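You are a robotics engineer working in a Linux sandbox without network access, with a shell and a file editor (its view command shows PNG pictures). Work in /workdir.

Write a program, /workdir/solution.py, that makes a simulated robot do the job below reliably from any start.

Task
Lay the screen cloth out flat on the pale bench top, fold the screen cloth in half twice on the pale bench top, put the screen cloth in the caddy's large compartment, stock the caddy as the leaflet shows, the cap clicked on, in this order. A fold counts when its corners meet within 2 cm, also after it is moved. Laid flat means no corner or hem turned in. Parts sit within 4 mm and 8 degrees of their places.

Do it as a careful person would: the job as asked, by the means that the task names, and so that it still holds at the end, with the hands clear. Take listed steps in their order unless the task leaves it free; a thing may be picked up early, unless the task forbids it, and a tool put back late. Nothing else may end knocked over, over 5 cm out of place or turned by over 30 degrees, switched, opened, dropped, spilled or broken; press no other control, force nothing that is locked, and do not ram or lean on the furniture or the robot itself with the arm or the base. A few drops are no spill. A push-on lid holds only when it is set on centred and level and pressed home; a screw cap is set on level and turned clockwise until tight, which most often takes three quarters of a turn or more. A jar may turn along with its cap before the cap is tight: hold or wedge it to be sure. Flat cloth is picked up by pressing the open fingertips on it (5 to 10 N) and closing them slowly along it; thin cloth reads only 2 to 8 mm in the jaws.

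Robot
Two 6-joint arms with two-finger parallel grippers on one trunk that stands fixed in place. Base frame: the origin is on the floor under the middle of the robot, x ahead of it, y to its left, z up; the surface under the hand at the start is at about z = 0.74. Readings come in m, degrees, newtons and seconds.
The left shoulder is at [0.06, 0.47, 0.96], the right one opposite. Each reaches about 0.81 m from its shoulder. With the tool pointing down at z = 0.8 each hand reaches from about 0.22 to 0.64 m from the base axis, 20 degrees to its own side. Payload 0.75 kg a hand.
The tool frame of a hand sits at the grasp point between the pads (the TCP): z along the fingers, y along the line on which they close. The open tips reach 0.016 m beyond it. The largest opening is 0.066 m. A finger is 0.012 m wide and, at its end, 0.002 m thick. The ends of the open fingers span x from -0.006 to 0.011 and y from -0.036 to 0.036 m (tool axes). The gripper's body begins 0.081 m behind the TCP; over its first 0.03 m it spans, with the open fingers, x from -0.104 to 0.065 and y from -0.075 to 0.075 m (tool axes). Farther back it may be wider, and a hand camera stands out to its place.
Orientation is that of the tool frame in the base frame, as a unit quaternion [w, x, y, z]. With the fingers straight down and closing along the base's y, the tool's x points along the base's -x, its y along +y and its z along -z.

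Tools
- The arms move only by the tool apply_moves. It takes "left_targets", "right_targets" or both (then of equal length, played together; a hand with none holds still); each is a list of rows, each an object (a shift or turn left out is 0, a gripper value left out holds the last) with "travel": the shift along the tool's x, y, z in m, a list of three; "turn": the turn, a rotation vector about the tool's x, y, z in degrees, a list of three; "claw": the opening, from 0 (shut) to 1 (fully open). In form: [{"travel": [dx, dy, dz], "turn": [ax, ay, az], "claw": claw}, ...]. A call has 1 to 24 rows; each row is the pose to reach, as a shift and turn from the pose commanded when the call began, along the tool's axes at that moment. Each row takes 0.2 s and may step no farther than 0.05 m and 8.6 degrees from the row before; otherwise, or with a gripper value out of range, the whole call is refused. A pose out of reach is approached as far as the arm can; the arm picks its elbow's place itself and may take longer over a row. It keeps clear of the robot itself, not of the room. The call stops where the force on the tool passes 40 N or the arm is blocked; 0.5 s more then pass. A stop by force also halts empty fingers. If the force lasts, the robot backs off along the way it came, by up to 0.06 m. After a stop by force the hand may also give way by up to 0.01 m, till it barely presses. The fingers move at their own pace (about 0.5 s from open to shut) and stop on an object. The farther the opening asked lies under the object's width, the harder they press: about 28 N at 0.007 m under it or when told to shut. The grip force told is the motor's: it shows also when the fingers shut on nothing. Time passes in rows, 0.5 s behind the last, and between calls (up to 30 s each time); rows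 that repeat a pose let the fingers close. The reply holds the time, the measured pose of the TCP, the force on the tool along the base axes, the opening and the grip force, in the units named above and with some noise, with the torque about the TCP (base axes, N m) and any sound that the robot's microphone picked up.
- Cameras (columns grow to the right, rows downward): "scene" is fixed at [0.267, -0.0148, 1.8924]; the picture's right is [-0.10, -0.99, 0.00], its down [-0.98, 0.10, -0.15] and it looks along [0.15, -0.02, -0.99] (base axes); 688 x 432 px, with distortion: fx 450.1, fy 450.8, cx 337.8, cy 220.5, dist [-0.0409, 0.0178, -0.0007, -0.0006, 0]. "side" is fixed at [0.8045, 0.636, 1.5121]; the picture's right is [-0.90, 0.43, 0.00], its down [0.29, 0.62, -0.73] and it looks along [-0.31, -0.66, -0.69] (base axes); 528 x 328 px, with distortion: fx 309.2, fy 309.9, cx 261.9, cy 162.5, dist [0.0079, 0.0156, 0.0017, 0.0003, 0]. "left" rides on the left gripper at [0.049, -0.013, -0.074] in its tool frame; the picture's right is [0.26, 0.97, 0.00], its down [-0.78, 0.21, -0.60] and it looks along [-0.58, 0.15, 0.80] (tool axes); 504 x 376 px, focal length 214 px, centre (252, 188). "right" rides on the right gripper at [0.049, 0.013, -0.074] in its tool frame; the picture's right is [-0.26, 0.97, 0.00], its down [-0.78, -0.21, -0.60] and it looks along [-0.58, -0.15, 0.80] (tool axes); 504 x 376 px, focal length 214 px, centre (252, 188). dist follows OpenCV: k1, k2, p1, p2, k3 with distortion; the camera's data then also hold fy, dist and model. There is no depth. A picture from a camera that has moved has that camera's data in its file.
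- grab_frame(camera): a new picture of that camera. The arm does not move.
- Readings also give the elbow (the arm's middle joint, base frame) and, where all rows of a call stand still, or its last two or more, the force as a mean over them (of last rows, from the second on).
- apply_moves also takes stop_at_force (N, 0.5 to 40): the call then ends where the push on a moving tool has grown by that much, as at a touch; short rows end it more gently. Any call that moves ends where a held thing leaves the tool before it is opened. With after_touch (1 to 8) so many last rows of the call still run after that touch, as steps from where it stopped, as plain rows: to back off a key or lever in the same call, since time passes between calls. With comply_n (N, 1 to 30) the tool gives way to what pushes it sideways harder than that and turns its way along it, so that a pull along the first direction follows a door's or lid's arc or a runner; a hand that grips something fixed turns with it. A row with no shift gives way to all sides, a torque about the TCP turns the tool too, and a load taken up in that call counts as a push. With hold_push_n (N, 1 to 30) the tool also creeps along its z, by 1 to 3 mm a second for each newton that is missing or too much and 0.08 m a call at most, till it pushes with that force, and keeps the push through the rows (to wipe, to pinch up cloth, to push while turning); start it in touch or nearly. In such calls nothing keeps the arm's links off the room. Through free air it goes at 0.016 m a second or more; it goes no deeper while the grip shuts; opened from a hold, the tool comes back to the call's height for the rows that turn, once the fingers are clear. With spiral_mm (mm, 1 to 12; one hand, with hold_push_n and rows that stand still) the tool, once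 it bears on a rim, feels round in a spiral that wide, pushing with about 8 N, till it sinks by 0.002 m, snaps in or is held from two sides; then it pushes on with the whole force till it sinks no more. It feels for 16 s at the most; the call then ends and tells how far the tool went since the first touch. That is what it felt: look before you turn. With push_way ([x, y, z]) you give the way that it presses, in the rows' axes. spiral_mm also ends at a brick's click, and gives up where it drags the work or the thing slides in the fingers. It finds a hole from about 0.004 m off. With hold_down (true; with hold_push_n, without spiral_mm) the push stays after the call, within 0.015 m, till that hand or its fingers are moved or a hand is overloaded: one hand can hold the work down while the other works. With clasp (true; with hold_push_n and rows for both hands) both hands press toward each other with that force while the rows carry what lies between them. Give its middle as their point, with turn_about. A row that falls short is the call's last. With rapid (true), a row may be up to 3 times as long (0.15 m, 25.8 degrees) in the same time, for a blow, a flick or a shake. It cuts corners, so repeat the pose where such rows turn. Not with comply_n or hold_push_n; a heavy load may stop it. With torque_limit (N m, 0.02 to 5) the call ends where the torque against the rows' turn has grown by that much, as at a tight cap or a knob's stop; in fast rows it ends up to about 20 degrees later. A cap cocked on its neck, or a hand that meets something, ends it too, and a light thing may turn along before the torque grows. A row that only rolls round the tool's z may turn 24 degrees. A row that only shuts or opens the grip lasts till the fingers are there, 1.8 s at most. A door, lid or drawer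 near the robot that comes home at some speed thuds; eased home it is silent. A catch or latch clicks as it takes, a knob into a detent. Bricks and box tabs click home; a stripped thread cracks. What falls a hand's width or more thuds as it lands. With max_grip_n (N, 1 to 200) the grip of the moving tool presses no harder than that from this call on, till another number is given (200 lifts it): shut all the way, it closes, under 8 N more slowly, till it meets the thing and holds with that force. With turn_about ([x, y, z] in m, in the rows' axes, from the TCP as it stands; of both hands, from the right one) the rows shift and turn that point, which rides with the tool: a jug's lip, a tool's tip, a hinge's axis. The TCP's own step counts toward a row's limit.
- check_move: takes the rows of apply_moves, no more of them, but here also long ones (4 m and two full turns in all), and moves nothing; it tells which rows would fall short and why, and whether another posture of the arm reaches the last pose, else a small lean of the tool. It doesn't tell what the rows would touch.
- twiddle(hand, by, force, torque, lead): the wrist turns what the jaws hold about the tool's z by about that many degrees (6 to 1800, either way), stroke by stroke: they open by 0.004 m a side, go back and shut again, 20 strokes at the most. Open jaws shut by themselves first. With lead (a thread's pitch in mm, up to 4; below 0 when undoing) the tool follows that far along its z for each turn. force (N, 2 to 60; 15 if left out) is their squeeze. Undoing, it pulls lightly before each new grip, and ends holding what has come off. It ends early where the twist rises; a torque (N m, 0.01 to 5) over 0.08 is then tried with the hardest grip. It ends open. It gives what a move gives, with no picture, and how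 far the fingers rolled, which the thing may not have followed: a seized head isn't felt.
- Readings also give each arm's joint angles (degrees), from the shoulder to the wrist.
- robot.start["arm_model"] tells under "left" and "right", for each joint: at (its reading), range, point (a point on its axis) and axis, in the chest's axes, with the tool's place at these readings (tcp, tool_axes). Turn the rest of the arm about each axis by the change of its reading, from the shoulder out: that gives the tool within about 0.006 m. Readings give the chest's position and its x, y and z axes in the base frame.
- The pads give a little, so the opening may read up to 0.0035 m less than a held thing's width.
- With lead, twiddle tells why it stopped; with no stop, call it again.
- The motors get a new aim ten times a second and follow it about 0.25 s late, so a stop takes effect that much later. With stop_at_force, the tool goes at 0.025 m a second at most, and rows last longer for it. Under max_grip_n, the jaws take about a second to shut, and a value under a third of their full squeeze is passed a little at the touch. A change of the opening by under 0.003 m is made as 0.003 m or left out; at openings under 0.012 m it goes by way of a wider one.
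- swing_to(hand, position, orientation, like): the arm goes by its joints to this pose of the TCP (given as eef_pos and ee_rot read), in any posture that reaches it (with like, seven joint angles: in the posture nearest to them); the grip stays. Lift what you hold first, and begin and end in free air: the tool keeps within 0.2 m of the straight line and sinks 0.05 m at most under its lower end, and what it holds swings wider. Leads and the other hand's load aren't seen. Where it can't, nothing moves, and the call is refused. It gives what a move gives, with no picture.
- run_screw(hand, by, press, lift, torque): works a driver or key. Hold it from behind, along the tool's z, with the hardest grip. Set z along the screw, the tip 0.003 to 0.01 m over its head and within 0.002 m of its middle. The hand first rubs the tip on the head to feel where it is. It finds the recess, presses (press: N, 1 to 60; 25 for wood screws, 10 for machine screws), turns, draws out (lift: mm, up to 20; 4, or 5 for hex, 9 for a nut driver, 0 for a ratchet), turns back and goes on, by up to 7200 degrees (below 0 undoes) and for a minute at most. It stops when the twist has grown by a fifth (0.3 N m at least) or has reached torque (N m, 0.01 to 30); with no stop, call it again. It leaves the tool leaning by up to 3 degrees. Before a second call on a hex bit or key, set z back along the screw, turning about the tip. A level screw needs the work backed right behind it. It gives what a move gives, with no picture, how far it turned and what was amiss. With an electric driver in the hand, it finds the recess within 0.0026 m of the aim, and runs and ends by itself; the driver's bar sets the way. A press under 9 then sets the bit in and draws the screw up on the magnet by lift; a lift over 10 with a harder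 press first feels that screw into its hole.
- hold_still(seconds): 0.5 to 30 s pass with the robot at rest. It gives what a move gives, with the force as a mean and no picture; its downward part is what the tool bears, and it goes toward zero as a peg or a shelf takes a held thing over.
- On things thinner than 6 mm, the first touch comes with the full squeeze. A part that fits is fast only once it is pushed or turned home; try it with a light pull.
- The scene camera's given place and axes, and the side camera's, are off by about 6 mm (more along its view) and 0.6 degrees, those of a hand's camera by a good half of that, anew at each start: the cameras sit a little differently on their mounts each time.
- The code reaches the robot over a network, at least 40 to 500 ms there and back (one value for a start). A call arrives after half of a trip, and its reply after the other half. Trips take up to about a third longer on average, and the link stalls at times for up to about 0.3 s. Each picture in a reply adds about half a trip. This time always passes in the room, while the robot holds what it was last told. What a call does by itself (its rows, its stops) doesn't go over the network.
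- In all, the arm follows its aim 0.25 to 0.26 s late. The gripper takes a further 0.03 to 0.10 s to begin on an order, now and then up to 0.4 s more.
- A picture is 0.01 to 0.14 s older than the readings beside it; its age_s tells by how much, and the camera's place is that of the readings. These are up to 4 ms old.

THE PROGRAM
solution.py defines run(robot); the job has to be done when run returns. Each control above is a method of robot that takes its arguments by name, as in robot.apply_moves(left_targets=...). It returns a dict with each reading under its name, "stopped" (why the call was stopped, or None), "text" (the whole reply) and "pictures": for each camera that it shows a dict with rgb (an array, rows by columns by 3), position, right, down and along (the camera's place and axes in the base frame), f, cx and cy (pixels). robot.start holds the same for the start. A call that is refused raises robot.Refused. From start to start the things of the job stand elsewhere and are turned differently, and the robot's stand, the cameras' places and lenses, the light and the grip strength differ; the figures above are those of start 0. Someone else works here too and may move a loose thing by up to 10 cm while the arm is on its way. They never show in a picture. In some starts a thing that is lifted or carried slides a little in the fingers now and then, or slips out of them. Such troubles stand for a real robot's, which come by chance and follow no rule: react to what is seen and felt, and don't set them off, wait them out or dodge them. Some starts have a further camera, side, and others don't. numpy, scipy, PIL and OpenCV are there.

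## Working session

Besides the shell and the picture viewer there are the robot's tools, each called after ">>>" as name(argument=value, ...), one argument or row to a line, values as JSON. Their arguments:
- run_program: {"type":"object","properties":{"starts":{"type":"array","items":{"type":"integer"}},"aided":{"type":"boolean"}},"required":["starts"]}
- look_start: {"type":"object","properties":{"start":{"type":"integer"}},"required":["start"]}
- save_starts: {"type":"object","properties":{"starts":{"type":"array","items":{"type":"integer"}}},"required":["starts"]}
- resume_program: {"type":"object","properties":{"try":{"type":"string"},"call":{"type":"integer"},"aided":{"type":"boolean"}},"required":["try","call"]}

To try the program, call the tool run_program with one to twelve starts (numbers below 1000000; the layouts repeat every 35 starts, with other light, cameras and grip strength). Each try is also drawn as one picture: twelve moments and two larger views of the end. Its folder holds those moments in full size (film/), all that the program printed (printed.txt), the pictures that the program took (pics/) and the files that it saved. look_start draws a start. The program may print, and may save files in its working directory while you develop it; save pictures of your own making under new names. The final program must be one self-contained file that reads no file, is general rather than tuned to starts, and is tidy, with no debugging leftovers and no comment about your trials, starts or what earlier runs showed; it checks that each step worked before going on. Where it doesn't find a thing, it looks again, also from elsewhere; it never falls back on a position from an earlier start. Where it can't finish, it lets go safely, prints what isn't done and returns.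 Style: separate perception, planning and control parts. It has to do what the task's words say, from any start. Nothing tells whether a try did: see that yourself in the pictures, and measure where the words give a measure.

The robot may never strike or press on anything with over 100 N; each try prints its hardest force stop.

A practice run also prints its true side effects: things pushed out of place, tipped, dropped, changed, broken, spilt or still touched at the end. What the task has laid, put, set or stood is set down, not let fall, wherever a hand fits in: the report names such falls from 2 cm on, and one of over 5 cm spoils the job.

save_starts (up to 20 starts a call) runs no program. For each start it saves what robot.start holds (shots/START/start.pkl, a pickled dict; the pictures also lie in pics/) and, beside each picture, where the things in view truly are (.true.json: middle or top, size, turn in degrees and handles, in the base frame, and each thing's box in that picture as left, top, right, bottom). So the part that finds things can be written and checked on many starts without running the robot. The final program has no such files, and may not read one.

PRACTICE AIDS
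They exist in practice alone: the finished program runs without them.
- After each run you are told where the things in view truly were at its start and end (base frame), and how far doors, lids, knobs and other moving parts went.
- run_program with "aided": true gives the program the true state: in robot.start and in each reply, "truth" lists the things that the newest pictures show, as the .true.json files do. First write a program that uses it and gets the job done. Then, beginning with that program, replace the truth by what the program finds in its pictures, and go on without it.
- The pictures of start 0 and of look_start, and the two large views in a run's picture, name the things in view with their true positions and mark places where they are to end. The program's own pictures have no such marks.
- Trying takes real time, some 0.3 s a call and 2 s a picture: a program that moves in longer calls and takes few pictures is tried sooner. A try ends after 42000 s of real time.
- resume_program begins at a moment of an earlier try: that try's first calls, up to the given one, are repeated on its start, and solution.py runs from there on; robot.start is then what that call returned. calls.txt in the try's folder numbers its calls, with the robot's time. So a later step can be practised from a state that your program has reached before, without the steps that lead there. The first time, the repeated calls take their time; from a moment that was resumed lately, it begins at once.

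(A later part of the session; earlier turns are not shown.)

```bash
cd /workdir/dev; sed -i '2i def lee(o): return round(1000*next((l for l in np.arange(-0.009,0.03,0.0005) if lies_folded(o,2,l)),0.099),1)' a88.py; python3 a88.py
```

```text
163/v0424 gap 15 13 ztop 10 in  8 lat 12 | rise  4.9  4.9  4.9  1.7  4.8  8.5 | sp  2 16 15 30 29 32 36 | lack  3  9 13 14 19 15 16 | dim 0.23 0.12 lee -2.0
163/v0448 gap 17 16 ztop  8 in  4 lat 16 | rise  6.0  5.4  4.3  0.5  4.7  9.9 | sp 17 19 40 34 32 38 27 | lack 12 16 17 13 16 15 18 | dim 0.15 0.10 lee 4.5
163/v0472 gap 17 17 ztop  7 in  3 lat 17 | rise  5.7 -19.9 -187.2 -0.1  5.0  9.7 | sp 15 17 38 32  0 39 40 | lack 13 15 18 14  0 15 20 | dim 0.16 0.10 lee 3.5
163/v0496 gap 17 17 ztop  6 in  1 lat 17 | rise  5.2  5.3  5.5 -0.9  5.0  7.9 | sp 18 15 36 33 54 40 27 | lack 15 15 19 13 17 15 20 | dim 0.17 0.11 lee 5.0
165/v1070 gap 12  7 ztop 12 in  6 lat  5 | rise 13.1  2.7 -28.1 11.4  5.0 18.0 | sp  2  5  3  5 66  6  8 | lack  1  4  4  2 41  2  5 | dim 0.28 0.14 lee -3.0
165/v1094 gap 13  7 ztop 14 in  4 lat  5 | rise 14.0 16.0 20.2 13.4 -2.0 20.8 | sp  7 10 13  4  2  3 60 | lack  2  8 10  2  1  3 33 | dim 0.28 0.16 lee -2.5
165/v1118 gap 14 12 ztop 13 in  8 lat  8 | rise 12.8 13.8 15.7 11.4  5.1 18.7 | sp  2  2  5  7  5  4  6 | lack  1  2  3  2  3  4  5 | dim 0.28 0.16 lee -2.0
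165/v1142 gap 14 10 ztop 14 in  6 lat  9 | rise 12.8 15.1 19.7 14.0 -1.2 17.5 | sp 11 16 17 10 11  3 54 | lack  3  9 12  9  4  2 40 | dim 0.27 0.14 lee 0.0
166/v0503 gap  8  6 ztop  7 in  4 lat  5 | rise  2.5  4.0  7.4  7.1  3.4  3.9 | sp  2 15 20 21 26 19 20 | lack  2  8 13 16 19 17 20 | dim 0.23 0.09 lee -2.0
166/v0527 gap 13 12 ztop  8 in  4 lat 11 | rise  2.9  4.2  7.3  8.8  3.1  4.6 | sp 14 20 24 18 41 32 21 | lack  5 12 18 18 21 15 18 | dim 0.20 0.13 lee -0.5
166/v0551 gap 14 13 ztop  7 in  5 lat 13 | rise  2.8  3.1  3.8  6.7  2.9  4.7 | sp  4 20 26 17 39 26 34 | lack  4 10 15 16 26 12 22 | dim 0.21 0.12 lee -0.5
166/v0575 gap 18 17 ztop  8 in  5 lat 17 | rise  1.8  3.1  5.9  8.6  2.8  3.3 | sp 19 24 33 41 44 28 38 | lack  8 15 24 23 31 14 24 | dim 0.17 0.12 lee 6.0
166/v0855 gap  8  6 ztop  9 in  1 lat  6 | rise  6.9  7.6  9.3  6.0  9.1  8.2 | sp  7  8  2  7  5 10 15 | lack  6  3  1  5  2  7  8 | dim 0.27 0.13 lee -3.0
166/v0879 gap 10  7 ztop  9 in  4 lat  6 | rise  5.8  5.0  3.2  6.0  5.3  7.4 | sp  7  3  2  1  6  3 17 | lack  4  2  2  0  3  2 10 | dim 0.23 0.15 lee -2.0
166/v0903 gap 12  9 ztop  9 in  6 lat  7 | rise  5.8  3.2 -3.7  5.5  5.3  8.4 | sp  5  2  3  1  9  3 17 | lack  3  2  2  1  6  2  8 | dim 0.29 0.13 lee -1.5
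166/v0927 gap  9  6 ztop  9 in  2 lat  6 | rise  5.5  5.4  5.3  6.9  7.3  6.7 | sp  6  4  4  6  8  7 15 | lack  3  3  2  3  6  4 13 | dim 0.23 0.15 lee -2.0
167/v0369 gap 12 11 ztop 13 in  6 lat 11 | rise  9.6 10.6 12.7  8.6 10.0 11.8 | sp  1 13 23  6  9  5  0 | lack  1 11 20  4  6  3  0 | dim 0.28 0.18 lee 1.5
167/v0393 gap 12 10 ztop 12 in  6 lat 10 | rise  8.0  9.5 12.6  7.5  8.6 10.0 | sp  1 18 22 10 14  6  5 | lack  2 14 21  5  6  3  3 | dim 0.33 0.17 lee -1.0
167/v0417 gap 22 22 ztop 11 in  7 lat 21 | rise  6.0  6.7  8.0  9.1  6.5  8.8 | sp 19 28 35 25 31 20 25 | lack  8 22 29 21 23 12 17 | dim 0.19 0.12 lee 9.0
167/v0441 gap 32 32 ztop  9 in  4 lat 32 | rise  5.5  6.1  7.4  7.0  5.1  8.7 | sp 33 37 40 32 36 25 28 | lack 20 34 36 26 28 20 22 | dim 0.16 0.05 lee 20.0
168/v0319 gap  9  7 ztop  7 in  2 lat  6 | rise  3.2 -0.4 -9.8  4.6  2.3  5.2 | sp  5  8  5  7 39  3 46 | lack  4  4  4  4 21  1 26 | dim 0.24 0.07 lee -3.0
168/v0343 gap 14 13 ztop  7 in  1 lat 13 | rise  3.3 -0.1 -8.7  3.2  4.4  4.6 | sp  7  4  3  4 39 10 52 | lack  4  3  3  3 32 11 36 | dim 0.19 0.06 lee -2.0
168/v0367 gap 13 12 ztop  7 in  0 lat 12 | rise  5.0  0.3 -12.4  5.7  2.7  6.6 | sp  1  4  3  3 37  2 44 | lack  1  3  3  2 20  2 23 | dim 0.20 0.08 lee -1.5
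168/v0391 gap 13 12 ztop  7 in  2 lat 12 | rise  4.4  1.4 -6.4  5.1  4.1  5.7 | sp  6  3  4  7 36 10 53 | lack  3  3  3  4 23  9 34 | dim 0.18 0.07 lee -1.5
169/v0449 gap  9  9 ztop  7 in  4 lat  9 | rise  1.4  0.7 -1.2 -0.1  5.0  5.0 | sp  1  2  1 12 10 27 28 | lack  1  1  1  4 16  8 24 | dim 0.29 0.15 lee -2.5
169/v0473 gap 12  9 ztop  8 in  8 lat  9 | rise  4.1 -1.8 -18.2  3.0  2.4  7.2 | sp  1  2  1  3 55  3 39 | lack  1  2  0  2 27  2  9 | dim 0.30 0.13 lee -2.0
169/v0497 gap 11  9 ztop  8 in  6 lat  9 | rise  3.2 -1.2 -13.4  0.9  3.8  6.4 | sp  2  2  1  2 56 11 31 | lack  1  1  1  2 30  5 18 | dim 0.29 0.11 lee -2.5
169/v0521 gap 13 13 ztop  7 in  3 lat 11 | rise  3.8  2.8  0.7  0.7  3.4  7.5 | sp 15  1 16  2  2  4 12 | lack  3  3  4  1  5  3  5 | dim 0.21 0.10 lee 1.5
172/v0587 gap 18  9 ztop 17 in  8 lat  6 | rise 10.1 12.0 16.2  8.9 13.3 16.9 | sp  2  3 11  3  3  9  1 | lack  1  3  5  2  2  7  2 | dim 0.27 0.18 lee -4.0
172/v0611 gap 22 12 ztop 19 in 12 lat  7 | rise  9.6 12.5 18.6  8.9 13.7 16.0 | sp  3  4  3  1  1 13 20 | lack  2  2  2  1  1 12  5 | dim 0.33 0.19 lee -4.0
172/v0635 gap 23 17 ztop 17 in 14 lat 11 | rise  8.3  9.3 11.5  8.5 11.6 13.6 | sp  2  2  3  1  5 17 22 | lack  2  3  2  2  3  7 16 | dim 0.28 0.14 lee -4.5
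172/v0659 gap 22 13 ztop 19 in 13 lat  6 | rise  8.8 12.6 20.4  8.3 13.8 16.7 | sp  3  3  4  2  2 13  3 | lack  2  2  2  1  1 14  5 | dim 0.32 0.18 lee -4.0
174/v0369 gap 12  8 ztop 11 in  4 lat  8 | rise 12.0 12.2 12.9  8.5 13.0 17.1 | sp  2  2  1  2  3  3  0 | lack  1  1  1  1  2  2  0 | dim 0.21 0.14 lee -2.0
174/v0393 gap  9  5 ztop 10 in  5 lat  4 | rise 10.4 10.8 11.6  6.1 11.8 14.9 | sp  1  1  3  3  1  3  2 | lack  1  1  2  2  1  1  1 | dim 0.20 0.13 lee -3.0
174/v0417 gap 12  8 ztop 10 in  4 lat  8 | rise 10.7 10.6 10.6  6.3 10.5 14.5 | sp  1  3  2  3  4  2  5 | lack  1  2  1  2  3  2  4 | dim 0.23 0.16 lee -2.5
174/v0441 gap 17 15 ztop 10 in  2 lat 15 | rise 11.2 11.4 11.8  7.6 10.8 15.4 | sp  1  5  4  2  3  2  4 | lack  2  3  3  2  2  2  2 | dim 0.16 0.14 lee 7.5
174/v1124 gap 20 14 ztop 18 in 14 lat  4 | rise 17.7 17.9 18.5 10.4 18.3 24.5 | sp  2  2  2  1  5  1  3 | lack  1  2  2  1  3  1  2 | dim 0.30 0.12 lee -2.0
174/v1148 gap 23 12 ztop 23 in 12 lat  6 | rise 16.8 20.2 27.3 15.8 19.1 24.9 | sp  1  2 20  4  3 10 15 | lack  1  1 19  2  2  9 10 | dim 0.29 0.23 lee -2.5
174/v1172 gap 22 12 ztop 23 in 12 lat  4 | rise 18.4 20.9 26.2 16.8 19.9 33.5 | sp  1 16 22  1  1 13 17 | lack  1  6 19  0  1  9  8 | dim 0.26 0.23 lee -1.0
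174/v1196 gap 23 13 ztop 24 in 13 lat  5 | rise 19.0 21.6 26.8 17.7 20.9 38.2 | sp  2 17 24  1  2 15 21 | lack  2 10 18  1  1  9  7 | dim 0.27 0.24 lee 1.0
```

```bash
cd /workdir/dev; cat > a89.py <<'E'
# per caddy step: bench rise, strokes, lee, true gaps
from a87 import *
def lee(o): return round(1000*next((l for l in np.arange(-0.009,0.03,0.0005) if lies_folded(o,2,l)),0.099),1)
R=[]
for d in sorted(sum((glob.glob('/workdir/runs/%s_start*'%r) for r in sys.argv[1].split(',')),[])):
    cur=None; snap=None
    for l in open(d+'/log.txt'):
        m=re.match(r'\[(\d+) t\d+\] (f\d+) area',l)
        if m: snap=d+'/c%03d_%s.pkl'%(int(m[1]),m[2])
        if 'STEP fold it in half again' in l: cur=dict(r=[],k=0)
        if cur is None: continue
        if 'RISE' in l:
            f=d+'/p%03d.pkl'%int(l[1:].split()[0])
            try:
                p=pickle.load(open(f,'rb')); cur['r'].append(round(1000*see_curl((mk(p['sview']),mk(p['view'])),p['corner'],heading(p['out'])).top_rise))
            except Exception as e: cur['r'].append(round(float(l.split()[3])))
        if 'DID k' in l: cur['k']+=1
        if 'STEP make its' in l: cur['E']=snap
        if 'STEP put it in' in l and 'E' in cur:
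            out=[]
            for f in (cur['E'],snap):
                c=pickle.load(open(f,'rb')); C=np.array(c['truth']['screen cloth']['own_corners'])*1000; out+=[lee(Outline(c['outline'])),cdist(C,C).max()]
            D=cdist(C,C); i,j=np.unravel_index(D.argmax(),D.shape); v=(C[i]-C[j])*np.sign(C[i,2]-C[j,2]+.01)
            R.append((out[3],'%s r%s k%d E lee %.1f gap %.0f | C lee %.1f gap %.1f'%(d[14:],cur['r'],cur['k'],*out),v.round().astype(int).tolist(),'z',np.sort(C[:,2]-744).round().astype(int).tolist())); cur=None
for r in sorted(R): print(*r[1:])
E
python3 a89.py 103,104,108,109,110,111
```

```text
104_start112 r[6] k0 E lee -1.5 gap 10 | C lee -4.5 gap 7.7 [-3, 7, 1] z [5, 5, 6, 8]
111_start166 r[7] k0 E lee 1.0 gap 12 | C lee -2.0 gap 7.9 [1, -6, 5] z [1, 2, 5, 7]
111_start166 r[10] k0 E lee 0.0 gap 11 | C lee -3.0 gap 8.3 [2, -4, 7] z [1, 2, 8, 9]
111_start168 r[3] k0 E lee -2.5 gap 14 | C lee -3.0 gap 8.8 [-5, 4, 6] z [1, 3, 7, 7]
110_start157 r[7] k0 E lee -2.5 gap 12 | C lee -3.0 gap 9.2 [-2, 4, 8] z [1, 5, 8, 9]
103_start72 r[8] k0 E lee 2.5 gap 16 | C lee -1.5 gap 9.2 [-2, 0, 9] z [1, 5, 5, 10]
111_start169 r[3] k0 E lee 1.5 gap 13 | C lee -2.5 gap 9.4 [-8, 5, 0] z [1, 1, 5, 7]
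103_start100 r[6] k0 E lee -0.5 gap 14 | C lee -4.0 gap 10.3 [-1, -5, 9] z [3, 8, 8, 12]
110_start154 r[8] k0 E lee -0.5 gap 13 | C lee -2.5 gap 10.5 [-3, -1, 10] z [1, 3, 9, 11]
109_start142 r[6] k0 E lee -2.5 gap 12 | C lee -3.0 gap 10.8 [6, -8, 4] z [1, 4, 6, 8]
103_start71 r[1] k0 E lee -1.0 gap 15 | C lee -3.0 gap 10.9 [-6, 9, 1] z [1, 2, 4, 5]
104_start130 r[9] k0 E lee 1.0 gap 20 | C lee -2.5 gap 11.6 [7, -2, 9] z [1, 2, 5, 11]
111_start165 r[16] k0 E lee -1.0 gap 12 | C lee -3.0 gap 11.6 [-3, -2, 11] z [1, 4, 11, 12]
103_start98 r[10] k0 E lee -1.5 gap 19 | C lee -3.5 gap 11.7 [-4, 1, 11] z [1, 3, 7, 12]
103_start93 r[11] k0 E lee 1.0 gap 18 | C lee 0.5 gap 11.9 [-4, 11, 2] z [1, 6, 8, 10]
104_start125 r[11] k0 E lee -0.5 gap 12 | C lee -2.0 gap 11.9 [-4, 2, 11] z [1, 8, 10, 12]
111_start174 r[11] k0 E lee -0.5 gap 11 | C lee -2.0 gap 11.9 [6, -5, 9] z [1, 2, 10, 11]
103_start101 r[19, 11] k0 E lee -1.5 gap 17 | C lee -3.5 gap 12.1 [-7, 4, 9] z [5, 5, 12, 14]
104_start127 r[14] k0 E lee 1.0 gap 12 | C lee -2.0 gap 12.1 [-1, -5, 11] z [1, 3, 4, 12]
111_start167 r[10] k0 E lee 1.5 gap 11 | C lee 1.5 gap 12.4 [6, -9, 6] z [4, 7, 8, 13]
109_start140 r[21, 1] k1 E lee -3.0 gap 13 | C lee -3.5 gap 13.1 [-7, 1, 11] z [2, 5, 7, 13]
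104_start132 r[15, 10] k1 E lee -1.5 gap 11 | C lee -2.0 gap 13.2 [-2, -1, 13] z [1, 6, 11, 14]
109_start143 r[13] k0 E lee -2.0 gap 12 | C lee -3.0 gap 13.5 [5, -6, 11] z [2, 3, 14, 14]
104_start138 r[16, 8] k1 E lee -0.5 gap 16 | C lee -1.0 gap 13.6 [-6, -2, 12] z [1, 2, 6, 13]
110_start156 r[11] k0 E lee -0.5 gap 11 | C lee -2.5 gap 13.7 [5, -8, 10] z [3, 5, 6, 15]
110_start152 r[11] k0 E lee -1.0 gap 15 | C lee -3.5 gap 14.0 [10, -4, 9] z [3, 3, 5, 14]
104_start108 r[4] k0 E lee 3.5 gap 21 | C lee 0.0 gap 14.2 [-10, 10, 1] z [2, 3, 3, 7]
109_start150 r[10] k0 E lee -2.5 gap 11 | C lee -4.0 gap 14.2 [3, -7, 12] z [1, 5, 6, 13]
104_start122 r[8] k0 E lee 3.0 gap 10 | C lee 1.5 gap 14.6 [-12, -2, 8] z [4, 9, 10, 12]
109_start141 r[14, 18, 19, 20, 16, 12] k4 E lee -2.5 gap 18 | C lee -3.0 gap 14.8 [-7, 0, 13] z [1, 11, 12, 14]
104_start138 r[11] k0 E lee -1.5 gap 13 | C lee -2.5 gap 14.9 [-10, 1, 11] z [1, 1, 9, 12]
109_start142 r[15, 15] k1 E lee -0.5 gap 15 | C lee -3.5 gap 15.1 [4, -4, 14] z [1, 2, 9, 15]
111_start163 r[3] k0 E lee 5.0 gap 16 | C lee -2.0 gap 15.4 [2, -13, 8] z [1, 2, 4, 10]
104_start124 r[16, 11] k1 E lee 4.0 gap 22 | C lee 0.5 gap 16.6 [11, -12, 3] z [1, 8, 10, 11]
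111_start172 r[13] k0 E lee 0.5 gap 17 | C lee -4.0 gap 17.9 [-8, -1, 16] z [1, 8, 11, 17]
109_start146 r[11] k0 E lee -3.0 gap 14 | C lee -3.5 gap 18.0 [-15, -7, 7] z [1, 4, 8, 12]
103_start71 r[11] k0 E lee 1.0 gap 23 | C lee -1.5 gap 18.4 [-12, 5, 13] z [1, 9, 14, 14]
110_start153 r[16, 8] k1 E lee 0.0 gap 20 | C lee -1.0 gap 19.0 [15, 11, 4] z [1, 3, 7, 7]
111_start174 r[16] k0 E lee -1.0 gap 17 | C lee -2.0 gap 19.6 [-9, -7, 16] z [2, 9, 16, 18]
109_start146 r[15] k0 E lee -2.0 gap 20 | C lee -4.5 gap 19.9 [-3, -8, 18] z [1, 4, 5, 19]
110_start158 r[17, 25, 10] k2 E lee -3.5 gap 21 | C lee -2.5 gap 20.3 [-17, -11, 2] z [1, 3, 8, 12]
108_start142 r[7] k0 E lee -4.0 gap 14 | C lee -3.0 gap 21.9 [-20, 0, 9] z [1, 6, 7, 10]
109_start109 r[17] k0 E lee -1.0 gap 24 | C lee -2.0 gap 23.7 [-10, -8, 20] z [1, 2, 6, 21]
111_start170 r[19] k0 E lee 5.5 gap 20 | C lee 6.0 gap 23.9 [12, -13, 16] z [1, 11, 11, 17]
110_start159 r[13] k0 E lee -2.0 gap 17 | C lee -0.5 gap 27.0 [14, -23, 2] z [1, 9, 10, 12]
```

```bash
cd /workdir/dev; grep -n "def tints" -A10 ../src/20_percept_base.py; cat > a90.py <<'E'
from a87 import *
from scipy import ndimage
def layer_tips(view,corner,way,thr=0.05,dbg=None):
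    offs=np.dstack(np.mgrid[-0.07:0.03:0.001,-0.07:0.03:0.001])
    light=sample(tints(view)[...,2],view.project(at_height(corner+offs@rot_z(way-45)[:2,:2].T,CLOTH_Z+0.01))).astype(np.float32)
    sc=[]
    for L in (light,light.T):
        g=-(ndimage.gaussian_filter(L,1.0,(1,0))-ndimage.gaussian_filter(L,(3.5,1.0),(1,0)))*4
        g=np.clip(g,0,0.12); best=0
        for sl in np.linspace(-0.3,0.3,9):
            best=np.maximum(best,np.mean([ndimage.shift(g,(sl*k,k),order=1) for k in range(1,20,2)],axis=0))
        sc.append(best)
    s=np.minimum(sc[0],sc[1].T)
    if dbg is not None: dbg+=[light,s]
    return offs[(s>thr)&(s==ndimage.maximum_filter(s,7))]
if __name__=='__main__':
  I=[]
  for d in samples():
    D=[]; T=layer_tips(d['V']['top'],d['corner'],45,float(sys.argv[1]),D); L=D[0]-np.median(D[0][:40,:40]); sp=cdist(T,T).max() if len(T) else 0
    im=cv2.resize(np.dstack([np.clip(170+L*400,0,255)]*3).astype(np.uint8)[20:90,20:90],None,fx=2.6,fy=2.6,interpolation=cv2.INTER_CUBIC)
    for t in T: cv2.circle(im,tuple(int(x) for x in ((t*1000+50.5)*2.6)[::-1]),3,(255,0,0),1)
    im=np.ascontiguousarray(im[::-1,::-1]); cv2.putText(im,'%s %.0f/%.0f sp %.0f'%(d['name'][:3],1000*d['gap'],1000*d['gap2'],1000*sp),(2,12),0,.45,(255,255,0)); I.append(im)
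  I+=[0*I[0]]*(-len(I)%8); Image.fromarray(np.vstack([np.hstack(I[k:k+8]) for k in range(0,len(I),8)])).save('/workdir/view/a.png')
E
rm -f ../view/a.png; python3 a90.py 0.05
```

```text
50:def tints(view):
51-    """Log colours relative to the bench top, which takes out the light's and the camera's cast."""
52-    if "tints" not in view.cache:
53-        view.cache["tints"] = log_colours(view.rgb, 0.8) - wood_colour(view)
54-    return view.cache["tints"]
55-
56-
57-def wood_mask(view):
58-    tint = tints(view)
59-    mask = ((tint[..., 0] / 0.085) ** 2 + (tint[..., 1] / 0.17) ** 2 < 1) & (tint[..., 2] > -0.5)
60-    return grow(shrink(grow(mask, 1), 2), 1)
```

View /workdir/view/a.png

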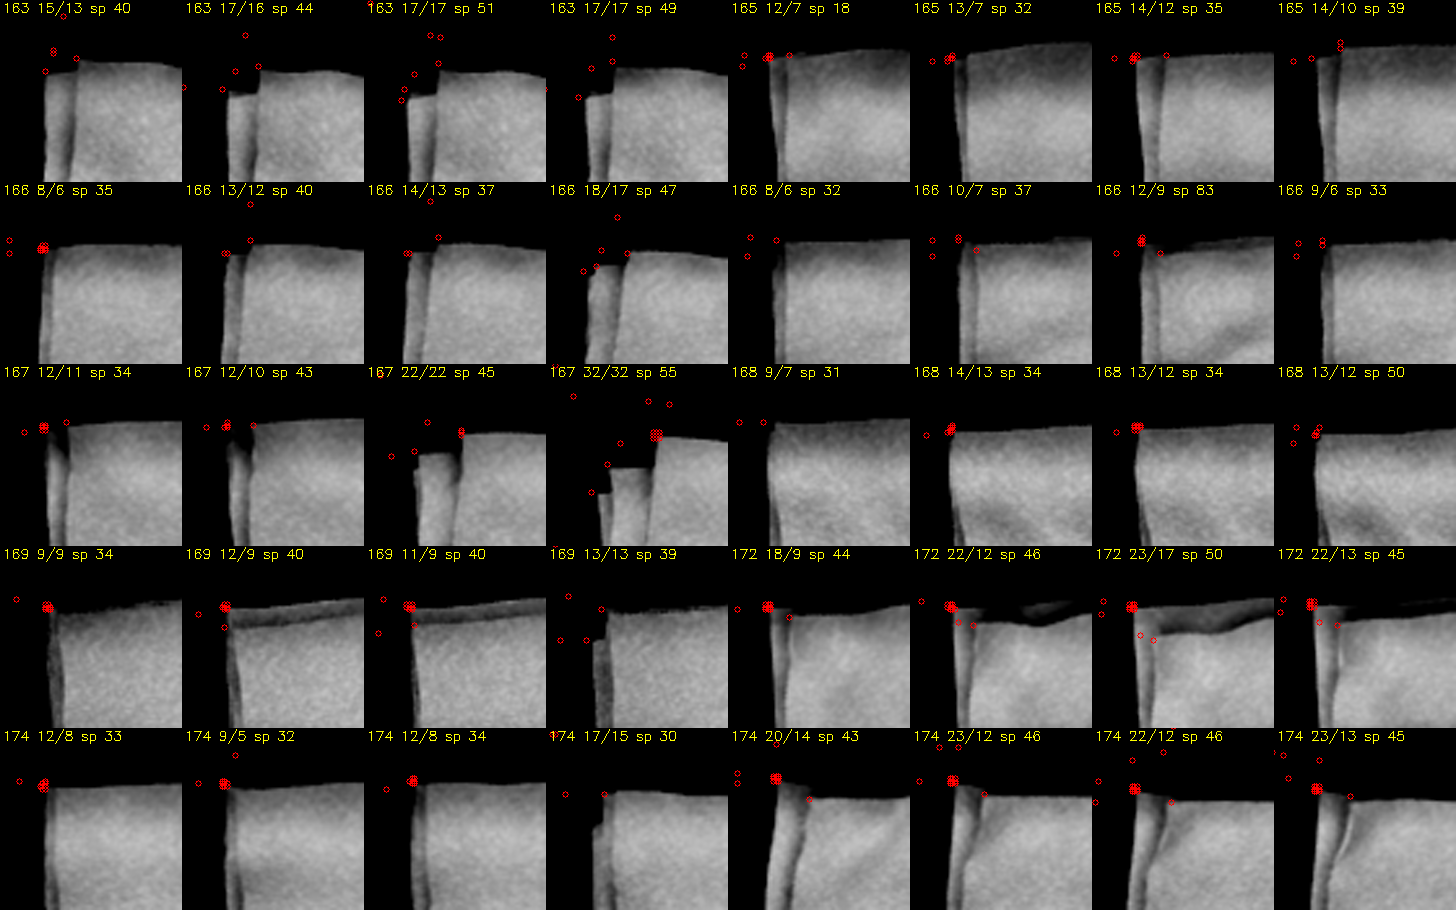

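```bash
cd /workdir/dev; python3 - <<'E'
from ed import sub
sub('dev/a90.py',("    sc=[]\n","    light=np.maximum(light-np.median(light[:40,:40]),-0.9); sc=[]\n"),
("return offs[(s>thr)&(s==ndimage.maximum_filter(s,7))]","return offs[(s>thr)&(light>-0.8)]"))
E
rm -f ../view/a.png; python3 a90.py 0.055
```

```text
(no output)
```

View /workdir/view/a.png

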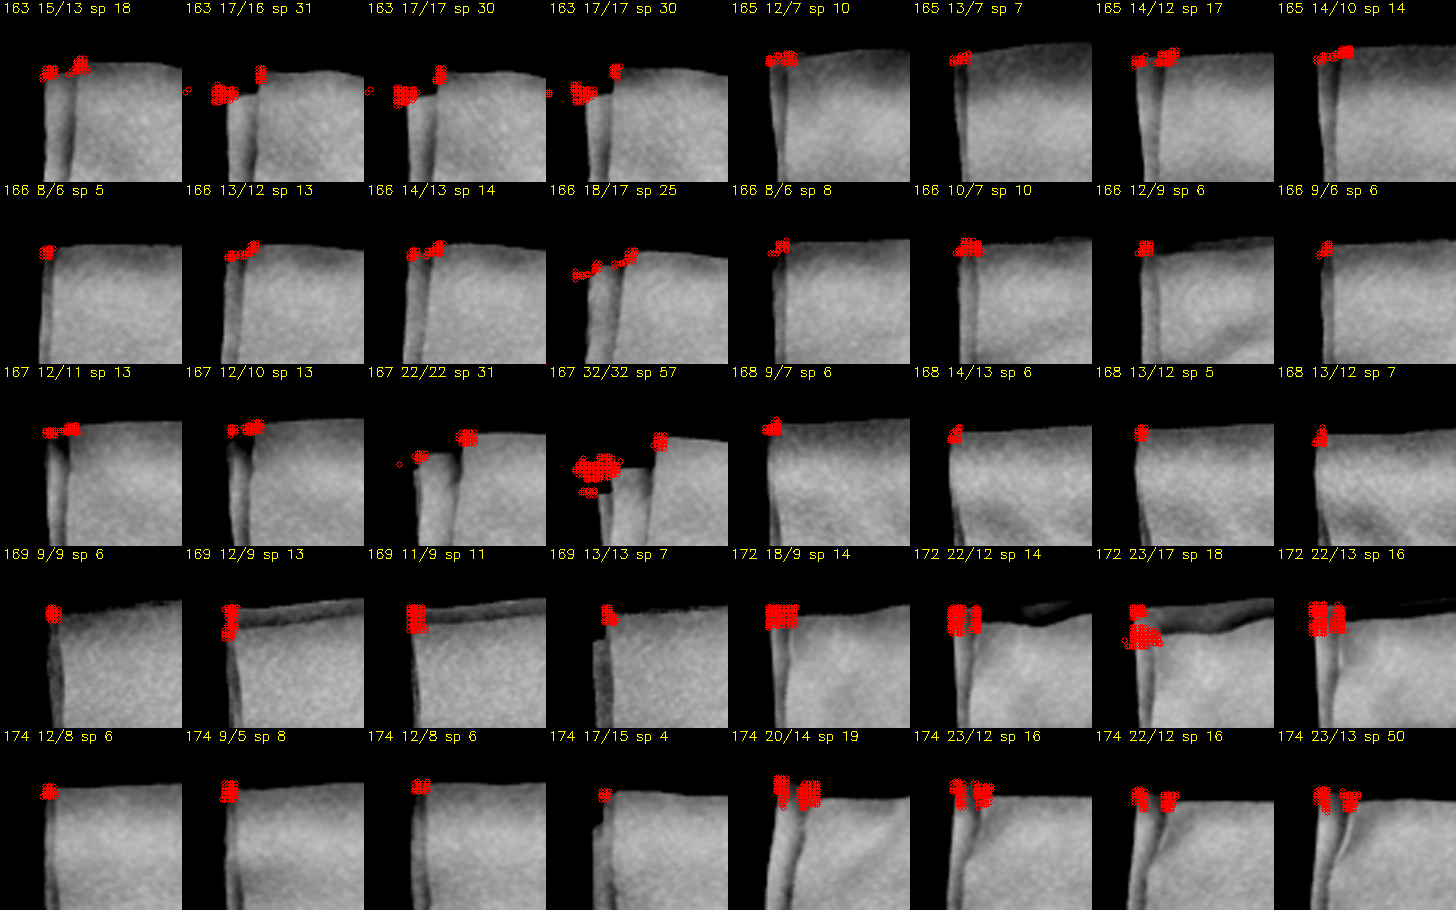

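```bash
cd /workdir/dev; cat > a91.py <<'E'
import glob,re,numpy as np
R=[];N=[]
for d in sorted(sum((glob.glob('/workdir/runs/%s_start*'%r) for r in (104,108,109,110,111)),[])):
    last=None;k=None
    for l in open(d+'/log.txt'):
        m=re.search(r'RISE (\S+) true \[([^,\]]+)\] pointed (\w+).*lack (\S+) yaw (\S+) share (\S+)',l)
        if m and float(m[6])>.8:
            cur=(float(m[1]),float(m[2]),m[3],float(m[4]),float(m[5]))
            if k and last and abs(cur[4]-last[4])<35: R.append((last,cur,k))
            N.append(cur); last=cur;k=None
        elif 'DID k' in l: k=l.split()[-2:]
        elif 'DID' in l: last=None
for lo,hi in ((0,5),(5,7.5),(7.5,10),(10,13),(13,17),(17,50)):
    print(lo,hi,' '.join('%.0f%s>%.0f'%(a[1],'g' if k[1]=='True' else '',b[1]) for a,b,k in sorted(R) if lo<=a[1]<hi))
A=np.array([(a[0],a[1],a[2][0]=='P') for a in N])
for lo,hi in ((-9,2),(2,4),(4,5),(5,6),(6,7),(7,8),(8,9),(9,10.5),(10.5,12)):
    m=(A[:,0]>=lo)&(A[:,0]<hi); print('seen',lo,hi,m.sum(),'true',np.percentile(A[m,1],[10,25,50,75,90]),'pointed %.2f'%A[m,2].mean())
E
python3 a91.py; cat ../src/70_run.py; sed -n 55,100p ../src/24_bench.py
```

```text
0 5 1g>1 1>3 1>1 1g>1 1g>1 2>5 3>6 1>1 1>1 1g>1 1>1 3>3 1>3 2>1 3>11 3g>4 2>15 3>2 1>1 1>1 1>1 1>1 3>1 1>1 1>1 1>1 1>1 1>1 1>1 1>1 1>1 1>1 1>1 1>1 3>1 2>1 1>2 1>2 2>2 1>1 1>1 1>1 1>1
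5 7.5 6g>6 7>6 5>12 7>1 5g>5 7>2 7g>6 7>5 7>6 7>8 6>1
7.5 10 8>3 9g>7 8>7 9g>10 9>4 9g>6 8>2 9>6 8g>3 8>9 8>6 9g>1 9g>4 9g>5 9>4 9>3 8g>7 8g>5 9g>5 9g>6 9>7 8>8 9>9 8>7 9g>5 9g>6 9>8 8g>6 8>7 8>6 8>7 9g>3 8>5 8>5 9g>9 9>7 9>8 9g>9 8>8 9>8 9>8 9>13 8>7 9>4 9>5
10 13 10g>12 10g>7 10g>12 12g>7 10g>1 10g>5 10>10 10>8 11g>7 11g>7 11g>6 11g>5 12>5 10>4 11>8 11g>7 10g>7 12>12 11g>6 12g>7 11g>11 10g>4 10g>4 10>5 11>5 12>8 10>13 10g>3 11g>8 11>3 10g>2 11g>5 11>11 12g>7 12>8 10g>4 12g>7 11>8 12>10 10g>3 11g>5 11>11 12>11 10g>10 10g>6 11>11 11g>11 12>8 10>10 12g>13 10>9 10g>5 11g>3 11>5 12>4 10g>4 10>7 11g>7 10g>8 11>5 11g>7 11>8 11>10 12>3 12>6 11>8 11>6 10g>7 10>4 10>1 12>11 10g>7 10g>8 11>6 12g>11 11g>5 11>7 11g>6 12>8 10g>9 11g>6 10>10 11g>6 12g>1 11>1 12>10 11>6 12g>8 12g>2 12g>3 12>8 11>11 11>11
13 17 14>8 16>17 14g>7 13g>6 13>9 13>12 16>10 14g>13 15>14 13g>7 13>15 15g>6 14>11 15g>15 14>4 15>5 15g>5 13>10 16>16 16>15 16>8 15>9 13g>1 13>12 16g>5 15>1 13g>8 14>2 14g>12 13>1 14>9 15>12 14>1 14>1 14>11 15>4 14>14 14>10 13>1 15>7 13>2 15>8 15>6 15>11 15>6 16>12 14>9 15>10 14>8 16>10 16>1 16>1
17 50 18>10 17>7 17>9 24>14 24>4 20>16 17>11 18>16 19>10 19>1 19>12 18>3 17>10 17>4 17>14 17>9 21>4 20>9 19>6 20>4 17>1 22>4 20>3 21>20 26>24
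seen -9 2 320 true [1. 1. 1. 1. 4.] pointed 0.13
seen 2 4 163 true [1. 1. 2. 3. 4.] pointed 0.20
seen 4 5 88 true [1.  1.  3.5 5.  6. ] pointed 0.34
seen 5 6 79 true [1. 3. 5. 6. 7.] pointed 0.28
seen 6 7 84 true [1.   4.   5.   6.25 7.7 ] pointed 0.45
seen 7 8 63 true [1.  5.  6.  8.  8.8] pointed 0.51
seen 8 9 68 true [ 4.   6.   8.  10.  11.3] pointed 0.53
seen 9 10.5 96 true [ 2.  7.  9. 11. 13.] pointed 0.46
seen 10.5 12 92 true [ 3.1  8.  10.  11.  12. ] pointed 0.57


# ======================================================================================
# The job: from start to end
# ======================================================================================

def still_to_do(bench, done):
    """What is not done, in words."""
    return ([name for name, _, _ in CLOTH_STEPS if name not in done]
            + [f"put the {part.name} in its place" for part in STOCKING_ORDER if not bench or part not in bench.seated])


def wind_down(rig, bench):
    """Set down whatever is still held and take the hands away."""
    try:
        if bench:
            put_down_anyhow(rig, bench)
        rig.stow(*SIDES)
    except Trouble as trouble:
        print(f"The hands could not be taken away: {trouble}.")


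def run(robot):
    rig, bench, done = Rig(robot), None, []
    rig = begin(robot)  #D
    try:
        bench = find_bench(rig, get_ready(rig))
        checkpoint(rig, 'ready')  #D
        for part in PARTS:
            search(rig, bench, part)
        put_cloth_away(rig, bench, done)
        stock_caddy(rig, bench)
        look_at_cloth(rig, bench)
        if not lies_in_caddy(bench, leeway=0.003):
            done.pop()
    except Trouble as trouble:
        log('TROUBLE', traceback.format_exc())  #D
        print(f"Stopped: {trouble}.")
        wind_down(rig, bench)
    left = still_to_do(bench, done)
    log('END', left, 'real %.0f' % (time.time() - T0))  #D
    print(f"Not done: {'; '.join(left)}." if left else "The job is done.")
    return moved(*fit), shine(moved(*fit), part)


class Bench:
    """What is known of the bench top and the things on it."""

    def __init__(self, scene):
        self.corner = find_bench_corner(scene)
        self.scene = self.tray = self.caddy = self.cloth = None
        self.fold_faces = None                              # the direction from the cloth's middle to its last fold
        self.fold_leeway = 0.0                              # by how much the outline of the folded cloth may be too large
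        self.berth = 0.045                                  # how far the parts are kept from the cloth
        self.loose, self.seated = {}, []
        self.failed = {part: [] for part in PARTS}          # the ways to handle each part that have not worked
        self.update(scene)

    def place(self, back, right):
        """The point so far behind the bench's front edge and so far from its left edge."""
        return self.corner + [back, -right]

    def floor_at(self, places):
        """The height on which a part would rest; 0 off the part of the bench that is in use."""
        places = np.asarray(places)[..., :2]
        in_use = (abs(places - self.place(0.23, WIDTH_IN_USE / 2)) < [0.23, WIDTH_IN_USE / 2]).all(-1)
        lined = sum(box.beside(places) < 0 for box in (self.tray, self.caddy) if box)
        return in_use * (BENCH_Z + LINING * lined)

    def compartment(self):
        return replace(COMPARTMENT, middle=self.caddy.place(COMPARTMENT.middle), yaw=self.caddy.yaw)

    def seat(self, part):
        """The part in its place in the caddy."""
        foot = at_height(self.caddy.place(SOCKETS[BOTTLE if part is CAP else part][0]), BENCH_Z + LINING + self.caddy.top - CADDY.top)
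        return Sighting(part, foot + (part is CAP) * CAP_SEAT * UP, UP)

    def without_seated(self, view, but=None):
        for part in self.seated:
            view = view if part is but else hide(view, self.seat(part), margin=4)
        return view

    def in_seat(self, view, part):
        """The part, if a picture from close by shows it in its place."""
        seat = self.seat(part)
        seen = fit_seated(self.without_seated(view, but=part) if part is not CAP else view, seat, CADDY.top)
        log('in_seat', part.name, mm(seen.middle - seat.middle), 'tilt %.1f score %.2f' % (seen.tilt, seen.score), true_part(RIG[0], part))  #D
        shot(view, 'seat', seen.pieces())  #D
```

```bash
cd /workdir/dev; sed -n 1,40p ../src/00_head.py; python3 - <<'E'
from ed import sub
open('/workdir/src/22_cloth_view.py','a').write('''

def hem_ends(light):
    """How clearly a hem, beyond which it is darker along the first axis, runs up to each cell along the second."""
    fall = np.clip(ndimage.gaussian_filter(light, (3.5, 1), (1, 0)) - ndimage.gaussian_filter(light, 1, (1, 0)), 0, 0.03)
    return np.max([np.mean([ndimage.shift(fall, (skew * back, back), order=1) for back in range(1, 20, 2)], axis=0)
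                   for skew in np.linspace(-0.3, 0.3, 9)], axis=0)


def see_spread(view, corner, way):
    """How far apart a view from above shows the corners of the layers, which point towards a heading."""
    offsets = np.dstack(np.mgrid[-0.07:0.03:0.001, -0.07:0.03:0.001])
    pixels = view.project(at_height(corner + offsets @ rot_z(way - 45)[:2, :2].T, CLOTH_Z + 0.01))
    light = sample(tints(view)[..., 2], pixels)
    light -= np.median(light[:40, :40])
    cloth = blobs((sample(yellowness(view), pixels) > 0.15) & (light > -0.8) | (offsets < -0.035).all(-1))[0]
    light = np.where(cloth, light, -0.9)
    tips = offsets[cloth & (np.minimum(hem_ends(light), hem_ends(light.T).T) > 0.0145) & (offsets > -0.035).all(-1)]
    return cdist(tips, tips).max(initial=0) - 0.0025
''')
E
python3 build.py dbg.py; cat > a92.py <<'E'
from a87 import *
for d in samples(): print(d['name'],'%.0f/%.0f -> %.0f'%(1000*d['gap'],1000*d['gap2'],1000*see_spread(d['V']['top'],d['corner'],45)))
E
python3 a92.py | paste - - - -
```

```text
"""Spread and fold the screen cloth, put it in the caddy, and stock the caddy.

The file has five parts: geometry, perception, planning, control and the job.
Lengths are in metres, angles in degrees unless a name or a comment says otherwise.
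"""
import copy
import itertools
from contextlib import suppress
from dataclasses import dataclass, field, replace
from functools import partial

import cv2
import numpy as np
from scipy.ndimage import map_coordinates
from scipy.optimize import least_squares, minimize
from scipy.spatial.distance import cdist
from scipy.spatial.transform import Rotation

BENCH_Z = 0.74
SIDES = ("left", "right")
UP = np.array([0.0, 0.0, 1.0])


class Trouble(Exception):
    """A step could not be done."""


class Mishap(Trouble):
    """Something went wrong that a fresh look and another try may mend."""Traceback (most recent call last):
  File "/workdir/dev/a92.py", line 2, in <module>
    for d in samples(): print(d['name'],'%.0f/%.0f -> %.0f'%(1000*d['gap'],1000*d['gap2'],1000*see_spread(d['V']['top'],d['corner'],45)))
                                                                                               ~~~~~~~~~~^^^^^^^^^^^^^^^^^^^^^^^^^^^^^^
  File "/workdir/dev/lib.py", line 825, in see_spread
    tips = offsets[cloth & (np.minimum(hem_ends(light), hem_ends(light.T).T) > 0.0145) & (offsets > -0.035).all(-1)]
                                       ~~~~~~~~^^^^^^^
  File "/workdir/dev/lib.py", line 812, in hem_ends
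    fall = np.clip(ndimage.gaussian_filter(light, (3.5, 1), (1, 0)) - ndimage.gaussian_filter(light, 1, (1, 0)), 0, 0.03)
                   ^^^^^^^
NameError: name 'ndimage' is not defined
```

```bash
cd /workdir/dev; grep -n "map_coordinates" ../src/*.py; sed -i 's/^from scipy.ndimage import map_coordinates/from scipy import ndimage/' ../src/00_head.py; sed -i 's/\bmap_coordinates(/ndimage.map_coordinates(/' ../src/[1-9]*.py; python3 - <<'E'
from ed import sub
sub('src/24_bench.py',("""        self.fold_leeway = 0.0                              # by how much the outline of the folded cloth may be too large
""","""        self.fold_leeway = 0.0                              # by how much the measures of the folded cloth may be too large
        self.top_rise = self.tip_spread = 0.0               # of its corners: how high the top one stands, how far they lie apart
"""))
s=open('/workdir/src/64_fold_jobs.py').read()
a=s.index('def even_out'); b=s.index('def do_step')
s=s[:a]+'''def even_out(rig, bench):
    draw_by_spine(rig, bench, UP_TO_CADDY)
    look_at_cloth(rig, bench)
    mid_hook(bench)  #D
    if lies_quartered(bench):
        bench.top_rise = peek(rig, bench, open_corner(bench)).top_rise


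def put_in_caddy(rig, bench):
    draw_by_spine(rig, bench, INTO_CADDY)
    look_at_cloth(rig, bench)
    mid_hook(bench)  #D
    if lies_in_caddy(bench):
        corner, yaw = open_corner(bench), bench.caddy.yaw
        above, below = needed(hand_path(rig.errors["right"], [[*corner, z, yaw, 0] for z in (SAFE_Z, BENCH_Z + 0.07)]))
        bench.tip_spread = see_spread(look_from(rig, "right", above, below), corner, yaw + 45)
        log('SPREAD', mm(bench.tip_spread), 'rise', mm(bench.top_rise))  #D


def lies_quartered(bench, leeway=0.0):
    return lies_folded(bench.cloth, 2, bench.fold_leeway + leeway)


def corners_meet(bench):
    return lies_quartered(bench, 0.001) and lies_clear(bench) and bench.top_rise < FOLDED_RISE + 0.7 * bench.fold_leeway


def lies_in_caddy(bench, leeway=0.002):
    return lies_quartered(bench, leeway - bench.fold_leeway / 2) and bench.compartment().beside(bench.cloth.points).max() < 0.004


def corners_meet_in_caddy(bench):
    return lies_in_caddy(bench) and np.hypot(bench.tip_spread, max(bench.top_rise, 0.007)) < SURE_GAP + 0.7 * bench.fold_leeway


CLOTH_STEPS = [     # what is to be done, how, and what shows that it is done
    ("lay the cloth out flat", lay_flat, lambda bench: lies_flat(bench.cloth, CURL)),
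    ("fold it in half", fold_once, lambda bench: lies_folded(bench.cloth, 1)),
    ("fold it in half again", fold_again, partial(lies_quartered, leeway=0.006)),
    ("make its corners meet", even_out, corners_meet),
    ("put it in the caddy", put_in_caddy, corners_meet_in_caddy)]


'''+s[b:]
s=s.replace("""are likely over 2 cm apart
""","""are likely over 2 cm apart
FOLDED_RISE = 0.0145              # how far its top corner may stand above the bench
SURE_GAP = 0.018                  # corners that seem no farther apart than this surely meet
""")
s=s.replace("""    if lies_quartered(bench):
        bench.top_rise = peek(rig, bench, open_corner(bench)).top_rise
""","""    bench.top_rise = peek(rig, bench, open_corner(bench)).top_rise if lies_quartered(bench, 0.0005) else np.inf
""").replace("return lies_quartered(bench, 0.001) and lies_clear(bench) and","return lies_quartered(bench, 0.002) and lies_clear(bench) and")
open('/workdir/src/64_fold_jobs.py','w').write(s)
sub('src/63_cloth_jobs.py',("""FLAT_RISE, FOLDED_RISE = 0.009, 0.0135        # how far a corner may stand above the bench
PATIENCE = 13000                              # seconds""","""FLAT_RISE = 0.009                 # how far a corner may stand above the bench
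PATIENCE = 16000                  # seconds"""),
('''def peek(rig, bench, corner):''','''def look_from(rig, side, above, below):
    """A picture from a hand that comes down for it, and goes up again."""
    rig.fetch(side, above, FULL_OPENING)
    rig.move(side, below)
    view = rig.look(side)
    LOOKED[0] = view  #D
    rig.move(side, above)
    return view


def peek(rig, bench, corner):'''),
('''    rig.fetch(side, above, FULL_OPENING)
    rig.move(side, below)
    view = rig.look(side)
    rise_hook(rig, bench, view, corner, yaw, see_curl((bench.scene, view), corner, yaw))  #D
    rig.move(side, above)
''','''    view = look_from(rig, side, above, below)
    rise_hook(rig, bench, view, corner, yaw, see_curl((bench.scene, view), corner, yaw))  #D
'''),
('''    """Stroke the corners that stand up or lie turned over. One that is tucked under would only be made worse."""
    for way in bench.cloth.full_corners() - bench.cloth.middle:
''','''    """Stroke the corners that stand up or lie turned over. One that is tucked under would only be made worse.
    The far left one matters most: it comes to lie on top."""
    for way in bench.cloth.full_corners() - bench.cloth.middle:
        most = FLAT_RISE - 0.002 * (way > 0).all()
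'''),("curl.rise > FLAT_RISE + 0.0015 * strokes","curl.rise > most + 0.0015 * strokes"))
sub('src/70_run.py',("leeway=0.003","leeway=0.006"))
open('/workdir/dev/dbg.py','a').write('''
LOOKED=[None]
_see_spread=see_spread
def see_spread(view,corner,way):
    if RIG[0]: pickle.dump(dict(views={'top':pack(view)},truth=dict(TRUTH),corner=corner,sview=pack(view)),open('v%04d.pkl'%RIG[0].robot.n,'wb'))
    return _see_spread(view,corner,way)
''')
E
grep -n "def look_from\|look_from(" ../src/*.py; cat t13.py; cat d9.py; cat sum6.py
```

```text
../src/00_head.py:14:from scipy.ndimage import map_coordinates
../src/10_geometry.py:284:    values = map_coordinates(image.astype(np.float32, copy=False), [flat[:, 1], flat[:, 0]], order=1)
../src/63_cloth_jobs.py:78:def look_from(rig, side, above, below):
../src/63_cloth_jobs.py:94:    view = look_from(rig, side, above, below)
../src/64_fold_jobs.py:78:        bench.tip_spread = see_spread(look_from(rig, "right", above, below), corner, yaw + 45)
class Enough(Exception): pass
FILM+=['ridge']; CAP_T=4500
ORDER=[None]
def f1(rig,bench):
    grips=needed(plan_first_fold(rig.errors,bench))[0]; key,tw=bar_between(grips); F=tc()
    r=np.argsort(F[:,:2]@direction(key[3])); f=lambda i:F[i,:2]@direction(key[3]+90); o=sorted(r[:2],key=f)+sorted(r[2:],key=f)   # Lb Lt Rb Rt
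    ORDER[0]=[o[3],o[2],o[0],o[1]]; log('FLATZ',mm(F[ORDER[0],2]-BENCH_Z),'bar',round(key[3])); fold_once(rig,bench)
def mid_hook(bench): layers(bench,ORDER[0]); LAST[0]=bench.cloth
def q(k):
    def g(bench):
        if LAST[0] is not bench.cloth: layers(bench,ORDER[0])
        LAST[0]=bench.cloth; return OLD[k][2](bench)
    return g
OLD=list(CLOTH_STEPS); LAST=[None]
for k in (1,2,3,4): CLOTH_STEPS[k]=(OLD[k][0],f1 if k==1 else OLD[k][1],q(k))
_spread=spread_once
def spread_once(rig,*a):
    if rig.reply['t']>CAP_T: raise Enough()
    return _spread(rig,*a)
_run=run
def run(robot):
    try: _run(robot)
    except Exception: log(traceback.format_exc())
    log('real',time.time()-T0)
from dry import *
rig=make(); b=bench_at(0,0.05); b.cloth=rect([0.42,-0.1],0,0.294,0.294); S.look_at_cloth=lambda *a:None
for c in b.cloth.full_corners():
    for k in range(2): print(S.stroke_corner(rig,b,c,k,k==0),end=' '); rig.stow(*S.SIDES)
b.cloth=rect([0.43,-0.035],146,0.147,0.27); b.fold_faces=S.direction(146)
try: S.straighten_fold(rig,b)
except S.Mishap as m: print(m)
rig.stow(*S.SIDES); b.cloth=rect([0.43,-0.035],146,0.147,0.294); S.fold_again(rig,b); rig.stow(*S.SIDES)
S.FOUR_LAYERS=0.004; b.fold_faces=S.direction(146); S.fold_again(rig,b); rig.stow(*S.SIDES)
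print(open('log.txt').read()[-5500:])
# whole history: sum6.py RUN [v]
import sys,glob,re
V=len(sys.argv)>2
for d in sorted(glob.glob('/workdir/runs/%s_start*'%sys.argv[1]),key=lambda s:int(s.split('start')[1])):
    out=[]; act=''; gap=[]
    if V and d.split('start')[1] not in sys.argv[2:] and sys.argv[2]!='v': continue
    for l in open(d+'/log.txt'):
        if re.match(r'\S*(Error|Trouble|Mishap)',l): out.append(l.strip()[:70])
        m=re.match(r'\[(\d+) t(\d+)\] (.*)',l)
        if not m: continue
        r=m[3]
        if r.startswith('DID'):
            w=r.split(); act+={'shallow':'S','deep':'D','strip':'1:','pull':'p','slide':'sl'}.get(w[1],w[1])+(w[2][0] if w[1] in('shallow','deep') else '')
        elif k:=re.match('MISHAP (fold it in half again|fold it in half|put it in the caddy|make its corners) (.*)',r):
            if 'does not lie' not in k[2]: out.append('X%s(%s)'%({21:'F2',15:'F1',19:'C',16:'E'}[len(k[1])],k[2][-28:]))
        elif r.startswith('MISHAP'): act+='X'
        elif (k:=re.match(r'f(\d+) area ([\d.]+) .*miss \[(.*)\] *(FLAT)?',r)):
            a=float(k[2])
            if V: out.append('%s%s%.0f%s%s'%('#%s:'%k[1] if int(k[1])%10==0 else '',act,100*a,'/%.0f'%max(map(float,k[3].split(','))) if a>0.9 else '','F' if k[4] else ''))
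            act=''
        elif k:=re.match(r'RISE (\S+) true (\[.*?\]|None)',r):
            if float(r.split()[-1])<0.5: out.append('%sr%s(%s)'%(act,k[1].split('.')[0],'%.0f'%max(eval(k[2])) if eval(k[2]) else ''))
        elif r.startswith('LAYERS'): gap.append(re.search(r'max (\d+)',r)[1])
        elif k:=re.match(r'f\d+ corners .* gaps \[(.*)\] open',r): g=sorted(map(int,k[1].split(',')))
        elif k:=re.match('STEP (.*) (True|False)',r):
            n={'lay':'FLAT','put':'C','mak':'E'}.get(k[1][:3],'F2' if 'again' in k[1] else 'F1')
            out.append('%s@%s'%(n,m[2]) if n=='FLAT' else '%s%s%s'%(n,'+' if k[2]=='True' else '-',g[1] if n=='F1' else '>'.join(gap))); gap=[]
        elif r.startswith(('AGAIN','ALL STOCKED','END')): out.append(r[:60]+'@'+m[2])
    print(d.split('start')[1],'|',' '.join(out))
```

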